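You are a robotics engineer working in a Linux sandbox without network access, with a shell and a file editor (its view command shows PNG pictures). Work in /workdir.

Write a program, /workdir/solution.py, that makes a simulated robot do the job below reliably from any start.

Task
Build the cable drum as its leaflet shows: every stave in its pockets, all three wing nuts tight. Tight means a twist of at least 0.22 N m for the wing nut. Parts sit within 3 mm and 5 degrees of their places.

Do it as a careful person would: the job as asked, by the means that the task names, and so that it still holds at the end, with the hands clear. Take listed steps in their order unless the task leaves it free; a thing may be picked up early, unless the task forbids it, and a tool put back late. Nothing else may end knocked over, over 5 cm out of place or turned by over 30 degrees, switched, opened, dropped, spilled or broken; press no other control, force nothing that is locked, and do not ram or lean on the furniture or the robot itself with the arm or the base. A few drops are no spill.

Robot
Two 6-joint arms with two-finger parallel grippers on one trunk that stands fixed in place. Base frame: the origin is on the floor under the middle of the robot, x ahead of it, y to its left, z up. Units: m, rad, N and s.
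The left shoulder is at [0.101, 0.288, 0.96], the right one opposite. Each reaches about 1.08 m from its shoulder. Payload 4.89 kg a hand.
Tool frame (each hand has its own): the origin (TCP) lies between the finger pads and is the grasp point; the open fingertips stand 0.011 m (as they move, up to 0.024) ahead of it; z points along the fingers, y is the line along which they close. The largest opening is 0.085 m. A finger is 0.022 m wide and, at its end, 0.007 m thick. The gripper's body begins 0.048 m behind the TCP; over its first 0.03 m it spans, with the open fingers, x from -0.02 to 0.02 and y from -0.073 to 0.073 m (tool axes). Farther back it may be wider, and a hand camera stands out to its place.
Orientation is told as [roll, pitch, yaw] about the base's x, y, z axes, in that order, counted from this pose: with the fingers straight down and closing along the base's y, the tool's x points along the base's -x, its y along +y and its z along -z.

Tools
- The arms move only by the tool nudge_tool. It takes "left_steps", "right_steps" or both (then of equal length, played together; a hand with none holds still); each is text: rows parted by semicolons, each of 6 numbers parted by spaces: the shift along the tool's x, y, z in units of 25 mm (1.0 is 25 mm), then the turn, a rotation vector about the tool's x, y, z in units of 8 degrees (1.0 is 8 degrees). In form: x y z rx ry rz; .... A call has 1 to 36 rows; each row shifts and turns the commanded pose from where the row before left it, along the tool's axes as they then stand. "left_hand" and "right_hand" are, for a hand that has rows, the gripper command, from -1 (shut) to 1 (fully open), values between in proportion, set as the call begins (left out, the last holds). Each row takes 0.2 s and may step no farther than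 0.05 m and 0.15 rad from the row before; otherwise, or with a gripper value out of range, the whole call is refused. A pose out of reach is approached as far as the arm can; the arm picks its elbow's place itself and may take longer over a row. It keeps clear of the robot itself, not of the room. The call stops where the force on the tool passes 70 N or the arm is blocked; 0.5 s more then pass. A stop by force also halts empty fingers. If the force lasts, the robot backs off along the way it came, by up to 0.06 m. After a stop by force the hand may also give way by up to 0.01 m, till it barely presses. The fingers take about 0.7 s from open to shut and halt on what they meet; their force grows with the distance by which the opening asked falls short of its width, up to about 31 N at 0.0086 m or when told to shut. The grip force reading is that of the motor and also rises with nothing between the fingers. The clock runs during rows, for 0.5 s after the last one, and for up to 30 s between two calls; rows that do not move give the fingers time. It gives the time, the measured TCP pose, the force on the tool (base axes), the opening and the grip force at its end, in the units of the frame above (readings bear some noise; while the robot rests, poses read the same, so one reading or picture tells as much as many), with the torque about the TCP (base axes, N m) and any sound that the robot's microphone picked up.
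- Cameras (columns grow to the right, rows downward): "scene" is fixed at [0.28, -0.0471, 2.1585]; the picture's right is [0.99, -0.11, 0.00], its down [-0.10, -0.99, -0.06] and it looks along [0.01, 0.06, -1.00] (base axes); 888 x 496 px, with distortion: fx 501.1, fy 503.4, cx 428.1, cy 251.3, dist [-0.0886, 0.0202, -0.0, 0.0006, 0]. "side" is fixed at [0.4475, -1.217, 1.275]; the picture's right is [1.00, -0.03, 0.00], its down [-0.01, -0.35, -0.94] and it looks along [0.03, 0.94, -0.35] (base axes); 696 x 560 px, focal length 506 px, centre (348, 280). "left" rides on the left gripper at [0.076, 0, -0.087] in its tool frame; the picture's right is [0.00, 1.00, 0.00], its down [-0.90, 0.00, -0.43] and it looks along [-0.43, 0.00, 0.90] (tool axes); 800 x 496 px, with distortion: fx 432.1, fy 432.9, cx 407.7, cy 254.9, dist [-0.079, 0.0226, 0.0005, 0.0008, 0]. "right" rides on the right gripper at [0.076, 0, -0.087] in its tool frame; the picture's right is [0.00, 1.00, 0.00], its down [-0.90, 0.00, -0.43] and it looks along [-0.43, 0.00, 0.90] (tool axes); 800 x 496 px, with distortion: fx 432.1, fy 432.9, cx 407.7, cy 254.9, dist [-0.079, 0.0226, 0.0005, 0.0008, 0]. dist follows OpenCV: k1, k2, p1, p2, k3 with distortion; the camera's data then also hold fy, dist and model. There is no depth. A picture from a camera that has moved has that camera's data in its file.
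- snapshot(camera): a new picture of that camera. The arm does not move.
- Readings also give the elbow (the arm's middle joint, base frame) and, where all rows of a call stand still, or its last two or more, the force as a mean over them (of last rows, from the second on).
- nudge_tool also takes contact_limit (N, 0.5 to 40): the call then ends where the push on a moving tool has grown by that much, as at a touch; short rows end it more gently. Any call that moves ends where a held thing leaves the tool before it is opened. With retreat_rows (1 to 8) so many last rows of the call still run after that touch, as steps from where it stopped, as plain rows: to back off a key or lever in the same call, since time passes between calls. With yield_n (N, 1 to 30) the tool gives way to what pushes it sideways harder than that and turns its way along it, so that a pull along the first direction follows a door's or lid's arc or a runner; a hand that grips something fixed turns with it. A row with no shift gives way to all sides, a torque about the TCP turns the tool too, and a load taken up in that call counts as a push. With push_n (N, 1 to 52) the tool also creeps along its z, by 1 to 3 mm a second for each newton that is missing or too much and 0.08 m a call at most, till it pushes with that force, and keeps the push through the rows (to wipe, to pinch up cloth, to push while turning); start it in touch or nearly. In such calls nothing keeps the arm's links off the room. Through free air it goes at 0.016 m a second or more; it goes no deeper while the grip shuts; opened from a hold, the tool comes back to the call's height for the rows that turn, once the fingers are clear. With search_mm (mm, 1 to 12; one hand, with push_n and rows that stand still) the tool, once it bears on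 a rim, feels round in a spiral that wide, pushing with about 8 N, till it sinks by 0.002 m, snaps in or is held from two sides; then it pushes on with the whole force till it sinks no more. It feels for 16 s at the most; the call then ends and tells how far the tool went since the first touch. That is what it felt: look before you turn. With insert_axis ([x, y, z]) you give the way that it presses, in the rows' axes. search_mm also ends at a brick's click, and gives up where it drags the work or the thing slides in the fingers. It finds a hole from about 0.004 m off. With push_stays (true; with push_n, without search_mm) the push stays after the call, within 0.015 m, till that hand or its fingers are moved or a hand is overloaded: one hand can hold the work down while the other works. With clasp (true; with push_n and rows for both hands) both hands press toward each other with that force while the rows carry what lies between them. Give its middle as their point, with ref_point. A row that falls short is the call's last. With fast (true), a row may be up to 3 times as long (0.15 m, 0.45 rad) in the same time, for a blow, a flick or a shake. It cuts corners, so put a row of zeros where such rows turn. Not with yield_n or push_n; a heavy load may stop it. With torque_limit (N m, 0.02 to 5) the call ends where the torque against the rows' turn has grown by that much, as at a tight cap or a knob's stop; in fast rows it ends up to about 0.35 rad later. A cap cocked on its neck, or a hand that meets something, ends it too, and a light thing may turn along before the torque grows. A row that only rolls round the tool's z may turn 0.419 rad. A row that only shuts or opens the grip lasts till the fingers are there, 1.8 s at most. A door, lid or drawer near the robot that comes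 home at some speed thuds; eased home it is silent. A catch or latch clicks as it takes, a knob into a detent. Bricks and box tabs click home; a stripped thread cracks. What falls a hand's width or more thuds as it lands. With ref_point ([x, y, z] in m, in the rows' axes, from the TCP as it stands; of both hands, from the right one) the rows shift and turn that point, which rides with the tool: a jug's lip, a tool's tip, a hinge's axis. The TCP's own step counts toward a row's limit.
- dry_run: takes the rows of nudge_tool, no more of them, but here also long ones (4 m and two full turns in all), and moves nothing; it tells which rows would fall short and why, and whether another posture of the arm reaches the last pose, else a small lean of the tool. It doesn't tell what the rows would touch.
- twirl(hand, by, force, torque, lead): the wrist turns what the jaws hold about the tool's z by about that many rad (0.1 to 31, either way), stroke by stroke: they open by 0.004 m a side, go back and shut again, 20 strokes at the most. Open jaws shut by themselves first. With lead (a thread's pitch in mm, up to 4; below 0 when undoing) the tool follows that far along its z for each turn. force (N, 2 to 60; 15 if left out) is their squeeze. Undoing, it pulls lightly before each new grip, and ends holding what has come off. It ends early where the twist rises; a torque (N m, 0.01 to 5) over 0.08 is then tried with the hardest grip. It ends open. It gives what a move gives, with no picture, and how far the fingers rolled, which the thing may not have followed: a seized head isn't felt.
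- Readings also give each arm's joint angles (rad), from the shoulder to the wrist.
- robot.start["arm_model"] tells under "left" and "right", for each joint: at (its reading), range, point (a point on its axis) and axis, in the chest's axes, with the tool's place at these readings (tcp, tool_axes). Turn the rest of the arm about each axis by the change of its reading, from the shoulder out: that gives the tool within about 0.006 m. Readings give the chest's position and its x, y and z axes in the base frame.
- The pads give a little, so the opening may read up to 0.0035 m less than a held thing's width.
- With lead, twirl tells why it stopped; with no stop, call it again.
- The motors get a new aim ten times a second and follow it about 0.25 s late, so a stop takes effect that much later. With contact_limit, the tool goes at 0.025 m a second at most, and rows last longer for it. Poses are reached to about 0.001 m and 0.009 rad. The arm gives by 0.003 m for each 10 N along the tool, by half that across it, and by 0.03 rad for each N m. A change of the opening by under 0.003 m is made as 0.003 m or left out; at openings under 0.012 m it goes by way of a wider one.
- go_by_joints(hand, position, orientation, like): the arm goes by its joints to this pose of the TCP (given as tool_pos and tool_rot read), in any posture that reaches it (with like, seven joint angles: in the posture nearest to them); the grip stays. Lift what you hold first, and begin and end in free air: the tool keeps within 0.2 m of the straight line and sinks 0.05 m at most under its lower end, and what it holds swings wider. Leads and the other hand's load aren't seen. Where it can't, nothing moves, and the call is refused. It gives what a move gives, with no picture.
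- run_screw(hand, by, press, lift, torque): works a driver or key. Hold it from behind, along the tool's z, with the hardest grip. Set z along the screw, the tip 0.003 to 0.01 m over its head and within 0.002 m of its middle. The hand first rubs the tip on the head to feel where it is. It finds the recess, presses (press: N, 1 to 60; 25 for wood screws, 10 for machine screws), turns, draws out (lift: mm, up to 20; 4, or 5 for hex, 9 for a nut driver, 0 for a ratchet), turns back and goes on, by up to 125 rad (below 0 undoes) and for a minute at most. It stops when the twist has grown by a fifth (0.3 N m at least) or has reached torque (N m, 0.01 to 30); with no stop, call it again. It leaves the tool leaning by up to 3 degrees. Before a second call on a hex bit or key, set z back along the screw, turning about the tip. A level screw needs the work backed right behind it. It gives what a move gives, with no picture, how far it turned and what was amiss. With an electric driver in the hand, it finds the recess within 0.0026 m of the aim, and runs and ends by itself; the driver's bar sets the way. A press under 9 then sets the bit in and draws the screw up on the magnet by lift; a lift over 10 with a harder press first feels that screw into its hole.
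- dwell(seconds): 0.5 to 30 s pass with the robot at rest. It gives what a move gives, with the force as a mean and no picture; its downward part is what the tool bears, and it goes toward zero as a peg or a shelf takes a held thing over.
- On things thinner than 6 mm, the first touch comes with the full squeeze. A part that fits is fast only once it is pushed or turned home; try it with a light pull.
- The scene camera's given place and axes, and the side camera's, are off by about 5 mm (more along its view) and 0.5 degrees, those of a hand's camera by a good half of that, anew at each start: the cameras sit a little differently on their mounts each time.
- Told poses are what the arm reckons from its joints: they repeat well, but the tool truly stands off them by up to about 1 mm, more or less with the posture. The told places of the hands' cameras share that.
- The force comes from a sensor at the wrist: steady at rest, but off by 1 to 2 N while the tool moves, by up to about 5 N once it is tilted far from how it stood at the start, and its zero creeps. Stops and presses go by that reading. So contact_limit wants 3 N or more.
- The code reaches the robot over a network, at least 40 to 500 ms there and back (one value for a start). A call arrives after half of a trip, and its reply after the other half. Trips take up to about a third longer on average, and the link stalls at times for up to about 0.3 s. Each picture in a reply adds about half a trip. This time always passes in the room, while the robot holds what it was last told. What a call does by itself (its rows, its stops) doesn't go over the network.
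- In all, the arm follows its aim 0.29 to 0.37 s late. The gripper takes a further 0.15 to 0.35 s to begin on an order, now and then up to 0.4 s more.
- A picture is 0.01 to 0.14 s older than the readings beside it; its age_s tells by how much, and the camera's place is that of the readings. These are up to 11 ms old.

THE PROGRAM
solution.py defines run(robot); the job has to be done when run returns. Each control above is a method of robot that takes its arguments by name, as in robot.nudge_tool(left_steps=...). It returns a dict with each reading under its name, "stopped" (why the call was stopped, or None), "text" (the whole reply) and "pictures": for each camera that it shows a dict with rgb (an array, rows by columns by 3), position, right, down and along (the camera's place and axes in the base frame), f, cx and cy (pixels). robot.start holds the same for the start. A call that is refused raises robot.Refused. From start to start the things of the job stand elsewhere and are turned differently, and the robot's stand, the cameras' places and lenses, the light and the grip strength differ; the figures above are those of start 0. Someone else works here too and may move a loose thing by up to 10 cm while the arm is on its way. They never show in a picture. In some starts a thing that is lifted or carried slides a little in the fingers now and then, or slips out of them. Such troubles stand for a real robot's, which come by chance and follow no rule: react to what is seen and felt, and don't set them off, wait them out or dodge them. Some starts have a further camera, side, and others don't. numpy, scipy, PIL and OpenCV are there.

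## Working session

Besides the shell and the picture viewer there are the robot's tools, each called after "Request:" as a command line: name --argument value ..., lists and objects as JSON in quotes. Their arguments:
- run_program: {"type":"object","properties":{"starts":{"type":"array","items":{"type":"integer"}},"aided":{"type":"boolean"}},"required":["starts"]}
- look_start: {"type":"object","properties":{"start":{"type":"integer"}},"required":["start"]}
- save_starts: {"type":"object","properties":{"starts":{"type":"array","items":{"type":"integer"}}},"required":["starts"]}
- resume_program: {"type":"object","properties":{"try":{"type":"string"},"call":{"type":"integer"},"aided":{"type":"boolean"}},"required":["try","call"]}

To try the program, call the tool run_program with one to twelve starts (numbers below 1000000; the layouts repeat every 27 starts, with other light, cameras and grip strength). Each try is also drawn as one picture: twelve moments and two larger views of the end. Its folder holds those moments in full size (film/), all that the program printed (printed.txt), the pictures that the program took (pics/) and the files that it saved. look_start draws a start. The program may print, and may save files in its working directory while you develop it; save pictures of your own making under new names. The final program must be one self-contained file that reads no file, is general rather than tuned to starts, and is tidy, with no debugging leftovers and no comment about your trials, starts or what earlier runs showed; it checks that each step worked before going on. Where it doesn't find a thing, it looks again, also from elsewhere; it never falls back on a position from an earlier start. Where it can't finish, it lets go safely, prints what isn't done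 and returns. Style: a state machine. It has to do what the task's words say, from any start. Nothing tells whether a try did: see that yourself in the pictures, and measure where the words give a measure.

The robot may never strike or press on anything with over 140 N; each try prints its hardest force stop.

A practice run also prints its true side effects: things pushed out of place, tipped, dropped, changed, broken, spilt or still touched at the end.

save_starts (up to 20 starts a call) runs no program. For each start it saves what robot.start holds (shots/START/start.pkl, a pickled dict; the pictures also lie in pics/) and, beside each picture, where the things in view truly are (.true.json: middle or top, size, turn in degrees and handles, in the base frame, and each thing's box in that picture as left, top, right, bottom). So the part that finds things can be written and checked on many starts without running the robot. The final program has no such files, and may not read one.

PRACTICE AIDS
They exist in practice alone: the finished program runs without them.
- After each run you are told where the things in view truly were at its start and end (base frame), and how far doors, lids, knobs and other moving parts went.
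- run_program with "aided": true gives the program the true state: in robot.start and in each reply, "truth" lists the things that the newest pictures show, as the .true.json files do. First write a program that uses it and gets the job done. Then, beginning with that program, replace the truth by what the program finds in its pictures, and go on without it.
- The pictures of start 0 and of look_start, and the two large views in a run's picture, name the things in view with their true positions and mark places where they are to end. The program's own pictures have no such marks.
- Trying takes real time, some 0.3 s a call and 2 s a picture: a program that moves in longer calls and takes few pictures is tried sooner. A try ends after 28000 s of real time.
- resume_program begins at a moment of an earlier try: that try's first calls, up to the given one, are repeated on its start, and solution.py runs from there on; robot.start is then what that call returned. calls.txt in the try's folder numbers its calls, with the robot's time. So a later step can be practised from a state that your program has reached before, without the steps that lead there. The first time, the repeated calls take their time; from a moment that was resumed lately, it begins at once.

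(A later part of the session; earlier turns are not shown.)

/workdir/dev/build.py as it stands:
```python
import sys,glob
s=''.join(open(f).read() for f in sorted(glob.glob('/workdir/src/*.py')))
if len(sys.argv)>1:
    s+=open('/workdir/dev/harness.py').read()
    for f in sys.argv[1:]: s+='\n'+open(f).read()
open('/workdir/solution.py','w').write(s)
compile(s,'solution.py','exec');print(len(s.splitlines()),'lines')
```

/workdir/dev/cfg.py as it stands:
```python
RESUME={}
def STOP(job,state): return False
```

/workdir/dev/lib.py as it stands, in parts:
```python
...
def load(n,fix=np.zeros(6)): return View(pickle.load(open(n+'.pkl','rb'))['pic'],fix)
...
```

```bash
cd /workdir; cat src/g_job.py
```

```text
# ---------------------------------------------------------------- the job
class State(Enum):
    SURVEY = auto()
    CHOOSE = auto()
    MOVE_BASE = auto()
    SIGHT_BOLTS = auto()
    PICK = auto()
    STAGE = auto()
    SET_STAVE = auto()
    SET_COVER = auto()
    SET_WASHER = auto()
    START_NUT = auto()
    RUN_NUT = auto()
    TIGHTEN_NUT = auto()
    INSPECT = auto()
    RECOVER = auto()
    LEAVE = auto()
    REPORT = auto()
    END = auto()


BUILDS = {"stave": State.SET_STAVE, "cover": State.SET_COVER, "washer": State.SET_WASHER, "nut": State.START_NUT}
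PARK = {side: Pose(flip @ (0.48, -0.42, 1.06), DOWN) for side, flip in MIRROR.items()}
# Where the hands look from, round by round: x, y, z, then heading and tilt in degrees.
ROUNDS = [{"right": [(0.68, -0.14, 1.08, 0, 0), (0.8, -0.2, 1.08, 0, 8), (0.68, -0.4, 1.08, 0, 0)],
           "left": [(0.68, 0.4, 1.08, 0, 0), (0.86, 0.36, 1.08, 0, 8), (0.82, 0.12, 1.08, 0, 15), (0.68, 0.12, 1.08, 0, 0)]},
          {"right": [(0.74, -0.46, 1.06, 20, 5), (0.86, -0.3, 1.06, 20, 15), (0.8, -0.06, 1.06, 10, 18), (0.64, -0.24, 1.06, 0, 0)],
           "left": [(0.74, 0.46, 1.06, -20, 5), (0.92, 0.3, 1.06, 0, 22), (0.76, 0.02, 1.06, -10, 10), (0.62, 0.24, 1.06, 0, 0)]},
          {"right": [(0.94, -0.36, 1.02, 150, -20), (0.9, -0.08, 1.02, 150, -20)],
           "left": [(0.96, 0.42, 1.02, -150, -20), (0.88, 0.26, 1.02, -150, -22), (0.86, 0.06, 1.02, -150, -22)]}]
SNUG, TIGHT = 0.15, 0.3         # N m; the task asks for 0.22
LAST_ROLL = ROLL_LIMIT - 0.15
PATIENCE, TROUBLE_COST = 130, 10    # steps without progress, and how many of them a trouble counts for


class Job:
    def __init__(self, robot):
        readings = dict(robot.start)
        self.arms = {side: Arm(robot, side, readings) for side in MIRROR}
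        self.bench = Bench()
        self.transfer = None
        self.surveys = self.progress = self.effort = 0
        self.done = False

    def step(self, state):
        """Run one state and give the next."""
        try:
            following = getattr(self, state.name.lower())()
        except Exception as trouble:
            print(f"{state.name}: {trouble}")
            self.effort += TROUBLE_COST
            following = State.REPORT if state is State.LEAVE else State.RECOVER
        self.effort += 1
        if self.bench.progress > self.progress:
            self.progress, self.effort, self.bench.failed_grasps = self.bench.progress, 0, []
        given_up = self.effort > PATIENCE and state in (State.RECOVER, State.CHOOSE)
        return State.LEAVE if given_up else following

    # ------------------------------------------------------------ shared actions
    def travel(self, arm, goal, opening=None):
        hang = 0.0
        if arm.load:
            corners = arm.load.held(np.concatenate(PIECES[arm.load.kind]))
            hang = -min((corners @ pose.R[2]).min() for pose in [arm.pose] + arm.line(arm.pose, goal, 1))
        arm.travel(goal, self.bench.height_for(hang) if self.bench.base else PARK[arm.side].p[2], opening)

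    def park(self, arm):
        if apart(arm.pose.p, PARK[arm.side].p) > 0.06:
            self.travel(arm, PARK[arm.side])

    def use(self, side):
        """This arm, with the other one out of its way."""
        for arm in self.arms.values():
            if arm.side != side:
                self.park(arm)
        return self.arms[side]

    def use_nearest(self, point):
        return self.use(min(MIRROR, key=lambda side: apart(self.arms[side].pose.p, point)))

    def look_from(self, vantages):
        views = []
        for side in vantages:
            arm, shots = self.use(side), []
            for x, y, z, yaw, tilt in vantages[side]:
                self.travel(arm, drawn_in(side, Pose((x, y, z), facing(deg(yaw), deg(tilt)))), OPEN)
                shots.append(arm.shoot())
            if arm.mount is None:
                arm.calibrate([shot[0] for shot in shots])
            views += map(arm.view, shots)
        return views

    def look_at_drum(self, arm):
        self.travel(arm, Pose(self.bench.base.middle + EX * 0.01, DOWN).at_height(self.bench.height_for()), OPEN)
        return arm.look()

    def feel_bench(self):
        """Touch the mat with the fingertips to learn its height."""
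        side = sides_by_distance(self.bench.rack.middle)[0]
        terrain = Terrain(self.bench)
        for spot in terrain.spots(side, self.bench.base.middle, 0.01):
            tool = Pose(spot + EZ * fingertip(0.02), DOWN)
            if terrain.admits(side, tool, 0.02, MARGINS[0]):
                arm = self.use(side)
                self.travel(arm, tool.raised(0.02), 0.02)
                touched = arm.feel(tool.raised(-0.01), 4, 0.002)
                z = arm.pose.p[2] - fingertip(arm.reading("width"))
                arm.move(hover(side, arm.pose))
                if touched and abs(z - spot[2]) < 0.006:
                    self.bench.z, self.bench.z_felt = z, True
                    return
        raise Trouble("the bench top could not be felt")

    def set_down(self, arm, goal):
        """Put the load on the bench, carrying it low where the way is free, and see that it stays so."""
        above = hover(arm.side, arm.aim(goal))
        if Terrain(self.bench).lets_pass(arm.side, arm.line(arm.pose, above, 0.01), arm.load):
            arm.move(above)
        else:
            self.travel(arm, above)
        arm.check_load(arm.look())
        arm.move(drawn_in(arm.side, arm.aim(goal).raised(0.015)), step=0.015)
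        arm.feel(arm.aim(goal).raised(-0.008), 5)
        part = settled(arm.load.kind, Pose([*arm.carried.p[:2], goal.p[2]], goal.R))
        if part.kind == "cover":
            self.bench.cover = part
        else:
            self.bench.loose.append(part)
        arm.move(arm.pose.raised(0.0005))
        arm.let_go()
        part.pose = self.bench.refit(part, arm.look())

    def feel_round(self, arm, goal, entry, force, spacing):
        """Lower the load toward its place again and again, keeping near where it sank most; yields how high it stops."""
        shifts, best, lowest = [ORIGIN, *ring(6) * spacing, *ring(12) * 2 * spacing], ORIGIN, np.inf
        for _ in range(14):
            shift = shifts.pop(np.argmin(apart(shifts, best) + 0.1 * apart(shifts, ORIGIN)))
            height = arm.touch_down(goal.moved(shift), entry, force)
            yield height
            if height < lowest - 0.0006:
                best, lowest = shift, height

    def seat(self, arm, goal, entry, force, spacing):
        """Lower the load into its place. Where it stops early, it may also have slid in the fingers."""
        for _ in range(3):
            for height in self.feel_round(arm, goal, entry, force, spacing):
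                if height < 0.0035:
                    return
                believed = arm.carried
                arm.check_load(arm.look())
                if np.linalg.norm(arm.carried.p - believed.p) > 0.002:
                    break
            else:
                break
        raise Trouble(f"the {arm.load.kind} does not go into its place")

    def over_bolt(self, arm, index, spins):
        """Hold the load over a bolt in the first of these turns that the wrist allows; gives the load's pose on the top flange."""
        bench = self.bench
        over = bench.on_bolt(index, BOLT_OUT + 0.03)
        spin = next((a for a in spins if reachable(arm.side, arm.aim(over.spun(a)))), None)
        if spin is None:
            raise Trouble("the bolt is out of reach")
        self.travel(arm, arm.aim(over.spun(spin)))
        view = arm.look()
        arm.check_load(view)
        return bench.find_bolt(index, view.behind(solids_of([Part(arm.load.kind, arm.carried)]), 1)).spun(spin)

    def come_round_nut(self, index, turn, opening, tips_at):
        """Bring the fingers round the nut on a bolt, turned so to its wings, with their tips at the height that tips_at gives."""
        above = Pose(self.bench.on_bolt(index, BUSH_H + 0.025 + HOVER).p, DOWN)
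        arm = self.use_nearest(above.p)
        if np.linalg.norm(arm.pose.p - above.p) > 0.012:
            self.travel(arm, above, NUT_SPAN + 0.01)
        nut = self.bench.find_nut(index, arm.look())
        tools = [Pose(nut.p, facing(nut.yaw + turn + a)).at_height(tips_at(nut) + fingertip(opening - 0.01)) for a in angles(2)]
        tool = min(tools, key=lambda t: abs(posture(arm.side, t).roll + LAST_ROLL - np.pi / 2))
        arm.move(tool.at_height(arm.pose.p[2]), opening)
        arm.lower(tool)
        return arm, tool

    # ------------------------------------------------------------ states
    def survey(self):
        """Look all over the bench, from more places as long as a part is missing."""
        bench, views, first = self.bench, [], self.surveys % 2
        self.surveys += 1
        for vantages in (ROUNDS[first], ROUNDS[1 - first], ROUNDS[2]):
            views += self.look_from(vantages)
            bench.update(views)
            if not bench.z_felt:
                self.feel_bench()
                bench.update(views)
            if bench.cover_in_the_way or all(bench.missing(kind) <= 0 for kind in ("stave", "washer", "nut")):
                break
        return State.CHOOSE

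    def choose(self):
        """The next step in the leaflet's order."""
        bench = self.bench
        if bench.cover_in_the_way:
            side, cover, grasp, _ = self.plan_cover()
            self.transfer = Transfer(side, cover, grasp, resting_place(bench, side, cover, grasp))
            return State.PICK
        if not bench.covered:
            site = building_site(bench)
            self.transfer = plan_clearing(bench, bench.base.middle if site is None else site)
            if self.transfer:
                return State.PICK
            if site is not None:
                return State.MOVE_BASE
            if len(bench.filled) < len(POCKETS):
                return self.fetch("stave")
            self.transfer = self.plan_cover()
            return State.SIGHT_BOLTS
        if len(bench.washered) < len(BOLTS):
            return self.fetch("washer")
        if bench.nutted - bench.snug:
            return State.RUN_NUT
        if len(bench.nutted) < len(BOLTS):
            return self.fetch("nut")
        return State.TIGHTEN_NUT if bench.snug - bench.tight else State.INSPECT

    def plan_cover(self):
        transfer = plan_pick(self.bench, [self.bench.cover], self.arms)
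        if transfer is None:
            self.bench.failed_grasps = []
            raise Trouble("no hand can get at the top flange")
        return transfer

    def fetch(self, kind):
        """Plan to pick a part of this kind, or first to bring one to where it can be picked. Staves out of the rack go first."""
        bench = self.bench
        parts = sorted(bench.spare(kind), key=lambda p: apart(p.middle, bench.base.middle))
        for group in ([p for p in parts if not bench.racked(p)], [p for p in parts if bench.racked(p)]):
            self.transfer = plan_pick(bench, group, self.arms) or next(filter(None, (plan_staging(bench, p) for p in group)), None)
            if self.transfer:
                return State.PICK
        bench.failed_grasps = []
        raise Trouble(f"no {kind} is in sight and in reach")

    def move_base(self):
        """Drag the base by one of its bolts."""
        bench = self.bench
        site = building_site(bench)
        side, handle, R = plan_drag(bench, site)
        arm = self.use(side)
        self.travel(arm, drawn_in(side, Pose(bench.base.pose(handle), R).raised(0.07)), 0.034)
        bench.refit_base([arm.look()])
        arm.lower(Pose(bench.base.pose(handle), R))
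        arm.grip(0)
        if not arm.holds(2 * BOLT_R):
            raise Trouble("the fingers missed the bolt")
        path = drag_path(bench.base.pose, handle, site)
        arm.play([Pose(pose(handle), R).at_height(arm.pose.p[2]) for pose in path[1:] + path[-1:]])
        if not arm.holds(2 * BOLT_R):
            raise Trouble("the base flange did not follow")
        arm.grip(0.034)
        arm.move(arm.pose.raised(0.09))
        views = [arm.look()]
        bench.base.pose = best_guess(views, BASE, around(path[-1], (0, 0.021, 0.003), (1, 0.021, 0.003), (5, deg(16), deg(2))), 0.003, 60)
        bench.refit_base(views)
        return State.CHOOSE

    def sight_bolts(self):
        """The top flange will hide the bolts from the hand that carries it, so that hand looks at them first."""
        self.bench.refit_bolts([self.look_at_drum(self.use(self.transfer.side))])
        return State.PICK

    def pick(self):
        """Look at the part from just above, close on it and lift it clear."""
        bench, (side, part, grasp, goal) = self.bench, self.transfer
        arm, expected = self.use(side), part.pose
        bench.failed_grasps.append(grasp.tool)
        self.travel(arm, hover(side, grasp.tool), grasp.opening)
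        part.pose = bench.refit(part, arm.look())
        if np.linalg.norm(part.pose.p - expected.p) > 0.006 or part.pose.angle_to(expected) > deg(12):
            return State.CHOOSE
        tool = part.pose @ expected.inv() @ grasp.tool
        arm.lower(tool)
        if part.kind == "nut" and abs(part.roll) > 0.1 and grasp.width == NUT_SPAN:
            arm.skim(grasp.width)
        arm.grip(0)
        if not arm.holds(grasp.width, grasp.slack):
            raise Trouble(f"the fingers missed the {part.kind}")
        bench.failed_grasps.pop()
        bench.loose = [other for other in bench.loose if other is not part]
        held = tool.inv() @ part.pose
        held.p[::2] = (arm.pose.inv() @ part.pose).p[::2]       # across the pads the fingers have centred it
        arm.take_over(part.kind, held)
        arm.rise()
        return State.STAGE if goal else BUILDS[part.kind]

    def stage(self):
        self.set_down(self.arms[self.transfer.side], self.transfer.goal)
        return State.CHOOSE

    def set_stave(self):
        """The camera looks from the side of the ring that is still open. The full ring is checked by a survey."""
        bench, arm = self.bench, self.arms[self.transfer.side]
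        index = bench.next_pocket()

        def cost(flip):
            tool = arm.aim(bench.pocket(index).spun(flip))
            return abs(posture(arm.side, tool).roll) > ROLL_LIMIT - 0.1, tool.R[:, 0] @ bench.pocket(index).R[:, 0] < 0

        flip = min(angles(2), key=cost)
        self.travel(arm, drawn_in(arm.side, arm.aim(bench.pocket(index).spun(flip).at_height(bench.height_for(STAVE_L / 2)))))
        view = arm.look()
        arm.check_load(view)
        bench.refit_base([view], [Part("stave", arm.carried)])
        goal = bench.pocket(index).spun(flip)
        arm.move(arm.aim(goal.raised(0.013)), step=0.03)
        self.seat(arm, goal, 0.013, 8, 0.0015)
        bench.filled.add(index)
        arm.let_go(0.01)
        return State.CHOOSE if len(bench.filled) < len(POCKETS) else State.SURVEY

    def set_cover(self):
        bench, arm = self.bench, self.arms[self.transfer.side]
        goal = min((bench.base.pose.spun(a).raised(COVER_H) for a in angles(3)), key=arm.carried.angle_to)
        entry = BOLT_OUT + FLANGE_T + 0.004
        self.travel(arm, arm.aim(goal.raised(entry + 0.012)))
        arm.check_load(arm.look())
        self.seat(arm, goal, entry, 10, 0.0016)
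        bench.covered = True
        bench.move_drum(bench.base.pose)
        arm.let_go(0.016)
        bench.refit_drum(self.look_at_drum(arm))
        return State.CHOOSE

    def set_washer(self):
        """The fingers close along the rim, clear of the bush."""
        bench, arm = self.bench, self.arms[self.transfer.side]
        index = min(set(range(len(BOLTS))) - bench.washered)
        inward = heading(-BOLTS[index]) - arm.load.held.inv().yaw
        self.seat(arm, self.over_bolt(arm, index, inward + deg([0, 25, -25, 50, -50])), BOLT_OUT + 0.003, 5, 0.0015)
        bench.washered.add(index)
        arm.let_go(0.01)
        return State.CHOOSE

    def start_nut(self):
        """Feel for where the nut sinks onto the bolt's tip, and give it its first turn."""
        bench, arm = self.bench, self.arms[self.transfer.side]
        index = min(set(range(len(BOLTS))) - bench.nutted)
        spins = sorted(angles(48), key=lambda a: abs(posture(arm.side, arm.aim(bench.on_bolt(index).spun(a))).roll + LAST_ROLL - 0.05))
        on_tip = self.over_bolt(arm, index, spins).raised(BOLT_OUT)
        if arm.load.held.lean > deg(7):
            raise Trouble("the nut sits askew in the fingers")
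        beside = arm.touch_down(on_tip.moved(on_tip.R[:, 0] * 0.0035), 0.003, 4)
        if abs(beside) > 0.0025 or not any(height < beside - 0.0016 for height in self.feel_round(arm, on_tip, 0.003, 4, 0.0011)):
            raise Trouble("the nut does not sink onto the bolt")
        nut = Pose(arm.carried.p, on_tip.R).raised(-0.0006)
        arm.move(arm.aim(nut))
        first = arm.roll
        way = [arm.aim(nut.spun(-a).raised(-a * PITCH / (2 * np.pi))) for a in np.arange(0.135, LAST_ROLL - first, 0.135)]
        if arm.play(way, torque_limit=0.25):
            arm.move(arm.aim(nut))
            if not arm.feel(arm.pose.raised(0.01), 6):
                raise Trouble("the nut jams on the bolt")
        bench.nutted.add(index)
        arm.let_go(0.01)
        return State.CHOOSE

    def run_nut(self):
        """Half turns by the wing tips, with the fingertips just over the bush, until the nut bears."""
        bench, opening = self.bench, NUT_SPAN + 0.01
        index = min(bench.nutted - bench.snug)
        arm, tool = self.come_round_nut(index, np.pi / 2, opening, lambda nut: bench.on_bolt(index, BUSH_H + 0.0035).p[2])
        for _ in range(16):
            bears = arm.turn(LAST_ROLL - arm.roll, 0, torque_limit=SNUG)
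            if not arm.holds(NUT_SPAN):
                raise Trouble("the fingers slipped off the wings")
            if bears:
                break
            arm.turn(-np.pi, opening)
            arm.settle(Pose(tool.p, facing(arm.pose.yaw + np.pi)), 0.0006)
        arm.let_go(0.01)
        nut = bench.find_nut(index, arm.look())
        down = nut.p[2] < bench.on_bolt(index, WASHER_T + 0.003).p[2]
        if bears and down:
            bench.snug.add(index)
        elif not bears and not down:
            print("The nut has not caught the thread.")
            bench.nutted.remove(index)
            bench.loose.append(Part("nut", nut))
        return State.CHOOSE

    def tighten_nut(self):
        """The last twist is given with the pads flat on the wings, just over the hub."""
        bench = self.bench
        index = min(bench.snug - bench.tight)
        seat = bench.on_bolt(index, WASHER_T).p[2]
        arm, _ = self.come_round_nut(index, 0, 0.018, lambda nut: max(nut.p[2], seat) + 0.0125)
        arm.grip(0)
        if not arm.holds(WING_T):
            raise Trouble("the fingers missed the wings")
        idle, tight = arm.twist, False
        arm.turn(LAST_ROLL - 0.15 - arm.roll, step=0.14, torque_limit=TIGHT - 0.03)
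        while not tight and arm.roll < LAST_ROLL and arm.holds(WING_T + 0.002, 0.006):
            arm.turn(0.12)
            tight = arm.twist - idle > TIGHT
        arm.let_go(0.014)
        if tight and bench.find_nut(index, arm.look()).p[2] > seat + 0.003:
            raise Trouble("the nut is tight before it is down")
        if tight:
            bench.tight.add(index)
        return State.CHOOSE

    def inspect(self):
        """A last look: the top flange lies on the drum, and every bolt has its washer and its nut."""
        bench = self.bench
        view = self.look_at_drum(self.use_nearest(bench.base.middle))
        bench.refit_drum(view)
        bench.update_bolts([view])
        self.done = len(bench.washered & bench.tight) == len(BOLTS)
        return State.LEAVE if self.done else State.SURVEY

    def recover(self):
        """Put down what a hand still holds and get clear; then everything is looked at anew."""
        for arm in self.arms.values():
            if arm.load and arm.reading("width") > 0.003:
                part = Part(arm.load.kind, arm.carried)
                arm.take_over(part.kind, arm.pose.inv() @ part.pose)
                self.set_down(arm, resting_place(self.bench, arm.side, part, Grasp(arm.pose, arm.load.width, arm.load.width + 0.012)))
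            elif arm.load or arm.reading("finger_force") > 5:
                arm.let_go(0.008)
            elif self.bench.base and arm.pose.p[2] < self.bench.height_for() - 0.01:
                arm.rise()
        return State.SURVEY

    def leave(self):
        """Take both hands away; what one still holds is lowered until it bears."""
        for arm in self.arms.values():
            if arm.load:
                arm.load = None
                arm.feel(arm.pose.at_height(self.bench.z), 5, 0.005)
                arm.let_go()
            self.park(arm)
        return State.REPORT

    def report(self):
        bench = self.bench
        print("The drum is built." if self.done else
              f"Not done: {9 - len(bench.filled)} staves, {1 - bench.covered} top flange, {3 - len(bench.washered)} washers "
              f"and {3 - len(bench.nutted)} nuts are not in place; {3 - len(bench.tight)} nuts are not tight.")
        return State.END


def run(robot):
    job, state = Job(robot), State.SURVEY
    while state is not State.END:
        state = job.step(state)
```

```bash
cd /workdir; python3 - <<'E'
import pickle
s=pickle.load(open('shots/0/start.pkl','rb'))
for j in s['arm_model']['right']['joints'] if isinstance(s['arm_model']['right'],dict) and 'joints' in s['arm_model']['right'] else [s['arm_model']['right']]: print(j)
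E
cat dev/x_nuts.py; cat dev/x_drops.py; ls runs | tr '\n' ' '; df -h /workdir | tail -1
```

```text
{'at': [0.25744, 0.11519, 0.0, 1.6907, 1.80624, 1.57045, 0.25796], 'range': [[-2.96706, 2.96706], [-1.65806, 1.95477], [0.0, 0.0], [0.03491, 2.86234], [-1.15192, 4.76475], [-2.96706, 2.96706], [-3.05433, 3.05433]], 'point': [[0.06, -0.42, 0.0], [0.0249, -0.2865, 0.0], [0.0249, -0.2865, 0.0], [0.1055, -0.4008, 0.4222], [0.4741, -0.3038, 0.3309], [0.4418, -0.1809, 0.3309], [0.5385, -0.1554, 0.2309]], 'axis': [[0.0, 0.0, 1.0], [-0.2546, 0.9671, 0.0], [0.0, 0.0, 0.0], [-0.2546, 0.9671, 0.0], [0.2546, -0.9671, 0.0], [-0.9671, -0.2546, -0.0004], [0.0003, 0.0004, -1.0]], 'slides': [False, False, False, False, False, False, False], 'tcp': [0.5386, -0.1554, 0.0889], 'tool_axes': [[-1.0, 0.0005, -0.0003], [0.0005, 1.0, 0.0004], [0.0003, 0.0004, -1.0]]}
RESUME={}
def STOP(job,state): return job.done or job.troubles>8 or job.arms['left'].readings['clock']>760
def choose(job):
    b=job.bench
    if not hasattr(job,'rng'): job.rng=np.random.default_rng(int(job.robot.start['left_tool_pos'][0]*1e4));job.tossing=False
    job.effort=0
    nuts=b.spare('nut')
    if not job.tossing:
        for p in nuts:
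            if not p.upright:
                job.transfer=plan_staging(b,p)
                if job.transfer: return State.PICK
                dbg('!! no plan for',*show(p.pose))
        job.tossing=True;b.failed_grasps=[]
    t=plan_pick(b,nuts,job.arms)
    if not t:
        job.tossing=False;return State.SURVEY
    job.transfer=t;return State.PICK
def start_nut(job):
    b=job.bench;arm=job.arms[job.transfer.side];T=Terrain(b)
    spots=T.spots(arm.side,tuple(arm.pose.p+job.rng.uniform(-0.1,0.1,3)),0.03)
    spot=spots[int(job.rng.integers(min(3,len(spots))))]
    job.travel(arm,Pose(spot+EZ*job.rng.uniform(0.05,0.12),facing(job.rng.uniform(-1,1),job.rng.uniform(-0.7,0.3))))
    arm.load=None;arm.grip(0.06);dbg('toss',f'[{job.robot.n}]',spot)
    return State.CHOOSE
Job.choose=choose;Job.start_nut=start_nut
RESUME={}
def STOP(job,state): return job.troubles>3 or job.done
_choose=Job.choose
def _toss(job,arm,target,rng):
    d=unit((target-arm.pose.p)*LEVEL)
    h=job.bench.height_for(arm.pose.p[2]-Part(arm.load.part.kind,arm.carried).corners[:,2].min())
    R=arm.pose.R if arm.pose.lean<0.3 else DOWN
    job.travel(arm,drawn_in(arm.side,Pose([*(target-d*0.075)[:2],h],R)))
    w=arm.load.width;arm.load=None
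    arm.play([drawn_in(arm.side,p) for p in arm.line(arm.pose,arm.pose.moved(d*0.16),0.04)],min(OPEN,w+0.03))
    dbg('toss',f'[{job.robot.n}]',target)
def choose(job):
    b=job.bench
    if not hasattr(job,'rng'): job.rng=np.random.default_rng(int(job.robot.start['left_tool_pos'][0]*1e4));job.k=int(job.rng.integers(2,7))
    if len(b.filled)<job.k: return _choose(job)
    rng=job.rng
    places=[b.rack.middle,b.cover.middle,b.base.middle,b.rack.middle]
    rng.shuffle(places)
    for kind,place in zip(('washer','nut','washer','nut'),places):
        try:
            t=plan_pick(b,b.spare(kind),job.arms) or next((t for t in (plan_staging(b,p) for p in b.spare(kind)) if t),None)
            if not t: continue
            target=place+rng.uniform(-0.06,0.06,3)*LEVEL
            if distance_from(t.side,target)>0.86: target=b.base.middle+rng.uniform(-0.08,0.08,3)*LEVEL
            _toss(job,job.take(t),target,rng)
        except Trouble as e:
            dbg('x',e)
            for a in job.arms.values(): a.load=None
    for _ in range(2):
        try:
            t=plan_pick(b,b.spare('stave'),job.arms)
            f=rng.uniform(0.15,1.0);target=t.part.middle*(1-f)+b.pocket(int(rng.integers(9))).p*f
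            _toss(job,job.take(t),target,rng)
        except Trouble as e:
            dbg('x',e)
            for a in job.arms.values(): a.load=None
    save_job(job,State.SURVEY,f'state_{job.robot.n}.gz');dbg('pics from',job.robot.n)
    for vantages in ROUNDS:
        for side in vantages:
            arm=job.use(side)
            for x,y,z,yaw,tilt in vantages[side]:
                job.travel(arm,drawn_in(side,Pose((x,y,z),facing(deg(yaw),deg(tilt)))),OPEN);arm.shoot()
    job.done=True
    return State.END
Job.choose=choose
003_start0 004_start0 005_start0 005_start17 006_start0 007_start0 008_start0 009_start1 009_start10 009_start11 009_start12 009_start2 009_start3 009_start4 009_start5 009_start6 009_start7 009_start8 009_start9 010_start1 010_start2 010_start6 010_start9 011_start2 012_start10 012_start11 012_start12 012_start3 012_start4 012_start5 012_start7 012_start8 013_start13 013_start14 013_start15 013_start16 013_start17 013_start18 013_start19 013_start20 013_truth.pkl 014_start21 014_start22 014_start23 014_start24 015_start1 015_start25 015_start26 015_start9 holds.pkl /dev/vda        252G  3.5G   78G   5% /
```

```bash
cd /workdir; cat src/c_bench.py
```

```text
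# ---------------------------------------------------------------- finding things on the bench
class Plan:
    """A grid laid over the bench."""

    def __init__(self, low, high, cell):
        self.low, self.cell = np.array(low[:2], float), cell
        self.xy = np.stack(np.meshgrid(*(np.arange(low[i], high[i], cell) for i in (0, 1)), indexing="ij"), -1)
        self.shape = self.xy.shape[:2]

    def points(self, z):
        return np.dstack([self.xy, np.full(self.shape, z)])

    def index(self, points):
        cells = np.round((np.asarray(points)[..., :2] - self.low) / self.cell).astype(int)
        return np.clip(cells[..., 0], 0, self.shape[0] - 1), np.clip(cells[..., 1], 0, self.shape[1] - 1)

    def offsets(self, reach):
        steps = np.arange(-int(reach / self.cell) - 1, int(reach / self.cell) + 2) * self.cell
        return np.stack(np.meshgrid(steps, steps, [0.0], indexing="ij"), -1)[:, :, 0]

    def mean(self, image, kernel):
        return cv2.filter2D(image, -1, kernel.astype(np.float32) / kernel.sum(), borderType=cv2.BORDER_CONSTANT)

    def ring_mean(self, image, inner, outer):
        radius = apart(self.offsets(outer), ORIGIN)
        return self.mean(image, (radius >= inner) & (radius <= outer))

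    def grown(self, image, by):
        return cv2.dilate(image, (apart(self.offsets(by), ORIGIN) <= by + 1e-6).astype(np.uint8))

    def room(self, mask):
        """For each cell of a mask, the distance to the nearest cell outside it."""
        return cv2.distanceTransform(mask.astype(np.uint8), cv2.DIST_L2, 5) * self.cell

    def peaks(self, score, least, spacing):
        score, found = score.copy(), []
        while score.max() > least and len(found) < 12:
            found.append(np.unravel_index(score.argmax(), self.shape))
            score[apart(self.xy, self.xy[found[-1]]) < spacing] = -np.inf
        return found

    def heights(self, solids):
        """The top of the highest solid over each cell; 0 where there is none."""
        tops = np.zeros(self.shape, np.float32)
        for corners in sorted(solids, key=lambda c: c[:, 2].max()):
            cells = np.round((corners[:, 1::-1] - self.low[::-1]) / self.cell * 8).astype(np.int32)
            cv2.fillConvexPoly(tops, cv2.convexHull(cells), float(corners[:, 2].max()), shift=3)
        return tops


REACH_LOW, REACH_HIGH = (0.4, -0.75), (1.3, 0.85)
PLAN = Plan(REACH_LOW, REACH_HIGH, 0.002)
ROUGH = Plan(REACH_LOW, REACH_HIGH, 0.005)


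MIDDLE_H = {"nut": NUT_H / 2, "washer": WASHER_T / 2}


class Part:
    def __init__(self, kind, pose):
        self.kind = kind
        self.pose = pose @ Pose(ORIGIN, rx(np.pi)) if kind == "stave" and pose.R[2, 2] < 0 else pose    # its ends are alike

    @property
    def upright(self):
        return self.pose.R[2, 2] > 0.95

    @property
    def roll(self):
        """How steeply its x axis rises."""
        return np.arcsin(np.clip(self.pose.R[2, 0], -1, 1))

    @property
    def is_floor(self):
        """Whether its first piece has a level top on which things may lie."""
        return self.kind in ("base", "rack", "cover") and bool(self.pose.lean < 0.03)

    @property
    def middle(self):
        return self.pose(EZ * MIDDLE_H.get(self.kind, 0))

    @property
    def corners(self):
        return self.pose(np.concatenate(PIECES[self.kind]))


def solids_of(parts):
    return [part.pose(piece) for part in parts for piece in PIECES[part.kind]]


LEVELS = np.arange(0.66, 0.96, 0.0125)


def find_cover(views):
    """The top flange, however it lies: a steel bush in the middle of a wooden disc."""
    bushes = []
    for z in LEVELS:
        grey, warm, _ = gather(views, ROUGH.points(z), "is_grey", "is_warm")
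        likeness = ROUGH.ring_mean(grey, BUSH_BORE, BUSH_R) + ROUGH.ring_mean(warm, 0.03, 0.1)
        bushes += [[*ROUGH.xy[cell], z] for cell in ROUGH.peaks(likeness, 1.1, 0.03)]
    if not bushes:
        return None
    R = np.array([rot(outward(a) * deg(lean)) for lean in (0, 7, 15, 25, 35, 45, 55) for a in angles(1 + min(lean, 15))] * len(bushes))
    p = np.repeat(bushes, len(R) // len(bushes), 0) - R[:, :, 2] * BUSH_H

    def score(p, R):
        inner, outer = (gather(views, placed(p, R, ring(30) * (FLANGE_R + s)), "red")[0] for s in (-0.003, 0.003))
        return (np.clip(inner - outer, -10, 60).mean(1) / 60 + share(views, placed(p, R, ring(12) * 0.11), "is_warm")
                + share(views, placed(p, R, ring(8) * (BUSH_R + BUSH_BORE) / 2 + EZ * BUSH_H), "is_grey"))

    disc = best_fit(fit(views, RIM, pose, (0.004, 0.004, 0.004, 0.03, 0.03, 0)) for _, pose in evolve(score, p, R, 0.006, 0.05, 60)[:4])
    if disc.support < 0.4:
        return None
    hole_bolt_washer = np.r_[cylinder(0.0035, 0, BOLT_OUT - 0.003, n=12), cylinder(WASHER_R - 0.001, 0.001, WASHER_T, n=12)]
    marks = np.concatenate([b + hole_bolt_washer for b in BOLTS])
    turns = around(disc.pose, (5, deg(60), deg(0.5)))
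    return turns[share(views, [t(marks) for t in turns], "is_wood").argmin()]


def find_base(views):
    """The wooden disc that lies flat in these views, at whatever height."""
    scores = []
    for z in LEVELS:
        warm, count = gather(views, ROUGH.points(z), "is_warm")
        wood = (2 * warm - 1) * (count > 0)
        scores.append(ROUGH.ring_mean(wood, FLANGE_R - 0.022, FLANGE_R - 0.003) - ROUGH.ring_mean(wood, FLANGE_R + 0.003, FLANGE_R + 0.022))
    for cell in ROUGH.peaks(np.max(scores, axis=0), 0.7, 0.2):
        guess = Pose([*ROUGH.xy[cell], LEVELS[np.argmax([s[cell] for s in scores])]])
        guess = best_guess(views, RIM, around(guess, (0, 0.018, 0.003), (1, 0.018, 0.003), (2, 0.03, 0.003)), 0.003, 60)
        disc = fit(views, RIM, guess, (0.01, 0.01, 0.01, 0, 0, 0))
        if disc.support > 0.4:
            return turn_of_base(views, disc.pose)
    return None


def turn_of_base(views, disc):
    """The pockets give the turn up to a ninth; the bolts stand in every third gap."""
    guess = best_guess(views, POCKET_RING, around(disc, (5, deg(20), deg(1))), 0.002)
    base = fit(views, BASE, guess, (0.003, 0.003, 0.003, 0, 0, 0.03), (3, 2)).pose

    def bolts_seen(pose):
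        axes = pose(np.concatenate([b + np.outer(np.linspace(0.01, BOLT_H - 0.004, 20), EZ) for b in BOLTS]))
        total = 0
        for view in views:
            aside = 2 * BOLT_R * unit(np.cross(axes - view.camera.p, EZ))
            on, left, right = (view.sample(view.rgb, view.project(axes + s * aside)) for s in (0, 1, -1))
            ridge = np.minimum(np.linalg.norm(on - left, axis=1), np.linalg.norm(on - right, axis=1))
            total += np.minimum(ridge, 40) @ view.sample(view.shown, view.project(axes))
        return total

    return max((base.spun(deg(a)) for a in (0, 40, 80)), key=bolts_seen)


def find_rack(views, z, last=None):
    """The dark rack, with or without staves in it."""
    grey, mat, bare, _ = gather(views, ROUGH.points(z + RACK_H), "is_grey", "is_mat", "bare")
    dark = ((grey > 0.3) & (mat < 0.1) & (bare < 45)).astype(np.float32)
    guesses = [(np.inf, last)] if last else []
    for yaw in np.arange(0, np.pi, deg(5)):
        beyond = (np.abs(ROUGH.offsets(0.16) @ rz(yaw))[..., :2] - RACK_HALF).max(-1)
        inside, border = beyond < 0, (beyond > 0) & (beyond < 0.02)
        score = np.minimum(2 * ROUGH.mean(dark, inside), 0.8) - 2 * ROUGH.mean(mat, inside) - 2 * ROUGH.mean(dark, border) + ROUGH.mean(mat, border)
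        guesses.append((score.max(), Pose([*ROUGH.xy[np.unravel_index(score.argmax(), ROUGH.shape)], z], rz(yaw))))
    fits = []
    for score, guess in sorted(guesses, key=lambda g: -g[0])[:5]:
        guess = best_guess(views, RACK, around(guess, (0, 0.018, 0.003), (1, 0.018, 0.003), (5, deg(4.5), deg(1.5))), 0.003, 10)
        staves = solids_of(Part("stave", guess @ slot) for slot in SLOTS)
        fits.append(fit([v.behind(staves) for v in views], RACK, guess, (0.005, 0.005, 0, 0, 0, 0.03)))
    best = max(fits, key=lambda f: f.count)
    if best.support < 0.25:
        return None
    guess = best_guess(views, RACKED, around(best.pose, (0, 0.012, 0.002), (1, 0.012, 0.002), (5, deg(3), deg(1))), 0.002, 40)
    return fit(views, RACKED, guess, ON_PLANE, (3, 2)).pose


def rested(kind, R):
    """The pose of a part that is turned so, with its middle over the origin and its lowest point level with it."""
    return Pose(-R[:, 2] * MIDDLE_H.get(kind, 0) * LEVEL - EZ * (np.concatenate(PIECES[kind]) @ R[2]).min(), R)


# A nut rests on its side, upright, on its wing tips, rolled toward a wing, on one wing or upside down: tilt and roll.
NUT_TIPPED = deg(119)
NUT_RESTS = [rested("nut", R) for R in (rx(deg(90)), rx(0), rx(NUT_TIPPED), rx(deg(90)) @ rz(deg(18)), rx(deg(90)) @ rz(deg(-18)),
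                                        ry(deg(49)), rx(np.pi))]
NUT_BODY = np.concatenate([0.75 * piece + 0.25 * piece.mean(0) for piece in PIECES["nut"]])


def fit_nut(views, spot):
    """The nut that rests near this spot of a level surface, in the attitude that suits the pictures best."""
    views = sorted(views, key=lambda v: (gather([v], spot + ring(8) * 0.02)[0].sum() < 4, np.linalg.norm(v.camera.p - spot)))[:3]
    steps = np.arange(-5, 6) * 0.0015
    p = np.tile(spot + box(steps, steps, (0,)), (36, 1))
    R = np.repeat([rz(a) for a in angles(36)], len(steps) ** 2, 0)
    fits = []
    for rank, rest in enumerate(NUT_RESTS):
        body = placed(p, R, rest(NUT_BODY))
        best = (2 * share(views, body, "is_warm") + share(views, body, "is_amber")).argmax()
        guess = Pose(p[best], R[best]) @ rest
        each = [track([view], NUT, guess, (0.004, 0.004, 0, 0, 0, 0.2), Pose(spot)) for view in views]
        fits.append((sum(f.count * f.support for f in each) * (1.1 if rank < 2 else 1), best_fit(each)))
    return max(fits, key=lambda f: f[0])[1]


def fit_washer(views, spot):
    return best_fit(fit([view], WASHER, Pose(spot), (0.004, 0.004, 0, 0, 0, 0)) for view in views)


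def find_small_parts(views, region, z, ground):
    """Washers and nuts on a level surface of this colour class, the surest first."""
    brass = "is_amber" if ground == "is_wood" else "is_warm"
    plain, grey, warm, count = gather(views, PLAN.points(z + WASHER_T), ground, "is_grey", brass)
    seen = ((count > 0) & region).astype(np.float32)

    def ring_share(image, inner, outer):
        return PLAN.ring_mean(image * seen, inner, outer) / np.maximum(PLAN.ring_mean(seen, inner, outer), 0.4)

    if ground == "is_grey":
        spots = [best_guess(views, in_colour(WASHER), [Pose(p) for p in PLAN.points(z)[region]], 0.0012).p]
    else:
        score = (ring_share(grey, 0.0065, 0.0125) - ring_share(grey, 0.016, 0.02)) * (ring_share(plain, 0.016, 0.022) > 0.4)
        spots = [np.array([*PLAN.xy[cell], z]) for cell in PLAN.peaks(score, 0.5, 0.025)]
    fits = [("washer", fit_washer(views, spot)) for spot in spots]
    inside, outside = ring_share(warm, 0, 0.017), ring_share(warm, 0.024, 0.028)
    stands_out = (inside > outside + 0.12) & (ring_share(plain, 0.022, 0.028) > 0.4) & (seen > 0)
    for cell in PLAN.peaks(stands_out * (4 + inside - 3 * outside), 0, 0.035):
        weight = warm * seen * (apart(PLAN.xy, PLAN.xy[cell]) < 0.024)
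        fits.append(("nut", fit_nut(views, np.array([*np.tensordot(weight, PLAN.xy, 2) / weight.sum(), z]))))
    return [Part(kind, f.pose) for kind, f in sorted(fits, key=lambda f: -f[1].support) if f.support > 0.55 and f.count > 12]


class StaveSearch:
    """Explains the amber in the pictures stave by stave."""

    HALF = np.array([STAVE_W, STAVE_T, STAVE_L]) / 2
    BODY = box((-0.0195, -0.007, 0.007, 0.0195), (-0.0035, 0.0035), np.linspace(-0.046, 0.046, 6))
    SIGNS = box((-1, 1), (-1, 1), (-1, 1))
    EDGES = np.argwhere(np.tril((SIGNS[:, None] != SIGNS).sum(2) == 1))

    def __init__(self, views, flanges):
        self.views, self.found = views, []
        self.votes = [v.shown * np.where(v.images["is_warm"] > 0, np.where(v.fill(flanges, 2) > 0, v.images["amber"], 1), -2) for v in views]
        self.tones = [np.log(v.rgb[..., 0] + 10) for v in views]
        self.fresh = [v.shown.copy() for v in views]

    def accept(self, pose):
        """What this stave explains counts for less from now on."""
        self.found.append(pose)
        for view, votes, fresh in zip(self.views, self.votes, self.fresh):
            np.minimum(votes, 1 - 0.6 * view.fill([pose(stave_corners())], 2), out=votes)
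            cv2.polylines(fresh, view.project(pose(self.SIGNS * self.HALF))[self.EDGES].round().astype(np.int32), False, 0, 5)

    def by_colour(self, points, quorum=3):
        total = count = 0
        for view, votes in zip(self.views, self.votes):
            pixels = view.project(points)
            total, count = total + view.sample(votes, pixels).mean(-1), count + view.sample(view.shown, pixels).mean(-1)
        return total / np.maximum(count, quorum)

    def by_edges(self, p, R, quorum=3):
        corners, total, count = placed(p, R, self.SIGNS * (self.HALF - 0.0004)), 0, 0
        for view, tone, fresh in zip(self.views, self.tones, self.fresh):
            eye = np.einsum("ni,nij->nj", view.camera.p - p, R)
            a, b = view.project(corners)[:, self.EDGES].astype(np.float32).transpose(2, 0, 1, 3)
            length = np.linalg.norm(b - a, axis=2) + 0.01
            weight = np.tile(np.sqrt(length) * (eye[:, None] * self.SIGNS[self.EDGES].mean(1) > self.HALF).any(2), 4)
            across = np.tile((b - a)[..., ::-1] * np.float32((2, -2)) / length[..., None], (4, 1))
            pixels = np.concatenate([a + (b - a) * t for t in (0.12, 0.37, 0.63, 0.88)], axis=1)
            step = np.minimum(4 * np.abs(view.sample(tone, pixels + across) - view.sample(tone, pixels - across)), 1)
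            total = total + np.average(step * view.sample(fresh, pixels), 1, weight + 1e-6)
            count = count + np.average(view.sample(view.shown, pixels), 1, weight + 1e-6)
        return total / np.maximum(count, quorum)

    def standing_in(self, place, lean):
        """The pose of the stave in a slot or a pocket, where it stands straight or leans by this much; None if there is none."""
        poses = [place @ Pose(EZ * -0.042, rx(a)) @ Pose(EZ * 0.042) for a in (0, lean, -lean)]
        p, R = np.array([pose.p for pose in poses]), np.array([pose.R for pose in poses])
        colour, edges = self.by_colour(placed(p, R, self.BODY[self.BODY[:, 2] > -0.035]), 1), self.by_edges(p, R, 1)
        best = np.argmax(colour + edges + (0.05, 0, 0))
        return poses[best] if colour[best] > 0.62 and edges[best] > 0.48 else None

    def stray(self, floor, region):
        """The pose of one more stave, which rests anyhow on this height map; None if there is none."""
        rng, ground = np.random.default_rng(0), floor[region].min()
        cells = np.concatenate([ROUGH.points(z)[region[PLAN.index(ROUGH.xy)]] for z in ground + np.arange(0.006, 0.125, 0.008)])
        cells = cells[cells[:, 2] > floor[PLAN.index(cells)]]
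        cells = cells[np.concatenate([self.by_colour(c[:, None]) for c in np.array_split(cells, len(cells) // 20000 + 1)]) > 0.45]
        if len(cells) < 10:
            return None
        R = Rotation.from_quat(rng.normal(size=(15000, 4))).as_matrix()
        for k, attitude in enumerate((rx(0), rx(np.pi / 2), ry(np.pi / 2))):
            R[k::6] = Rotation.from_rotvec(rng.uniform(0, np.pi, (2500, 1)) * EZ).as_matrix() @ attitude
        p = cells[rng.integers(len(cells), size=len(R))] + R[:, :, 2] * rng.uniform(-0.035, 0.035, (len(R), 1))

        def score(p, R):
            body = placed(p, R, self.BODY)
            over = body[..., 2] - floor[PLAN.index(body)]
            sunk, afloat = np.maximum(-over, 0).mean(1), np.maximum(over.min(1) - 0.005, 0)
            shared = sum((np.abs(other.inv()(body)) < self.HALF + 0.001).all(2).mean(1) for other in self.found)
            return self.by_colour(body) + self.by_edges(p, R) - 90 * sunk - 3 * afloat - shared - 2 * (~region[PLAN.index(body)]).mean(1)

        distinct = []
        for value, pose in evolve(score, p, R, 0.007, 0.2):
            if all(np.linalg.norm(pose.p - other.p) > 0.004 or np.abs(pose.R.T @ other.R).diagonal().min() < 0.99 for _, other in distinct):
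                distinct.append((value, pose))
        views = [v.behind([other(stave_corners()) for other in self.found], 0) for v in self.views]
        fits = [(value, fit(views, STAVE_CLOSE, pose, [0.002] * 3 + [0.04] * 3, (3, 2))) for value, pose in distinct[:8]]
        value, best = max(fits, key=lambda f: f[0] + f[1].support)
        return best.pose if value > 0.9 and best.support > 0.42 else None
```

```bash
cd /workdir; python3 dev/build.py dev/cfg.py
```

```text
2110 lines
```

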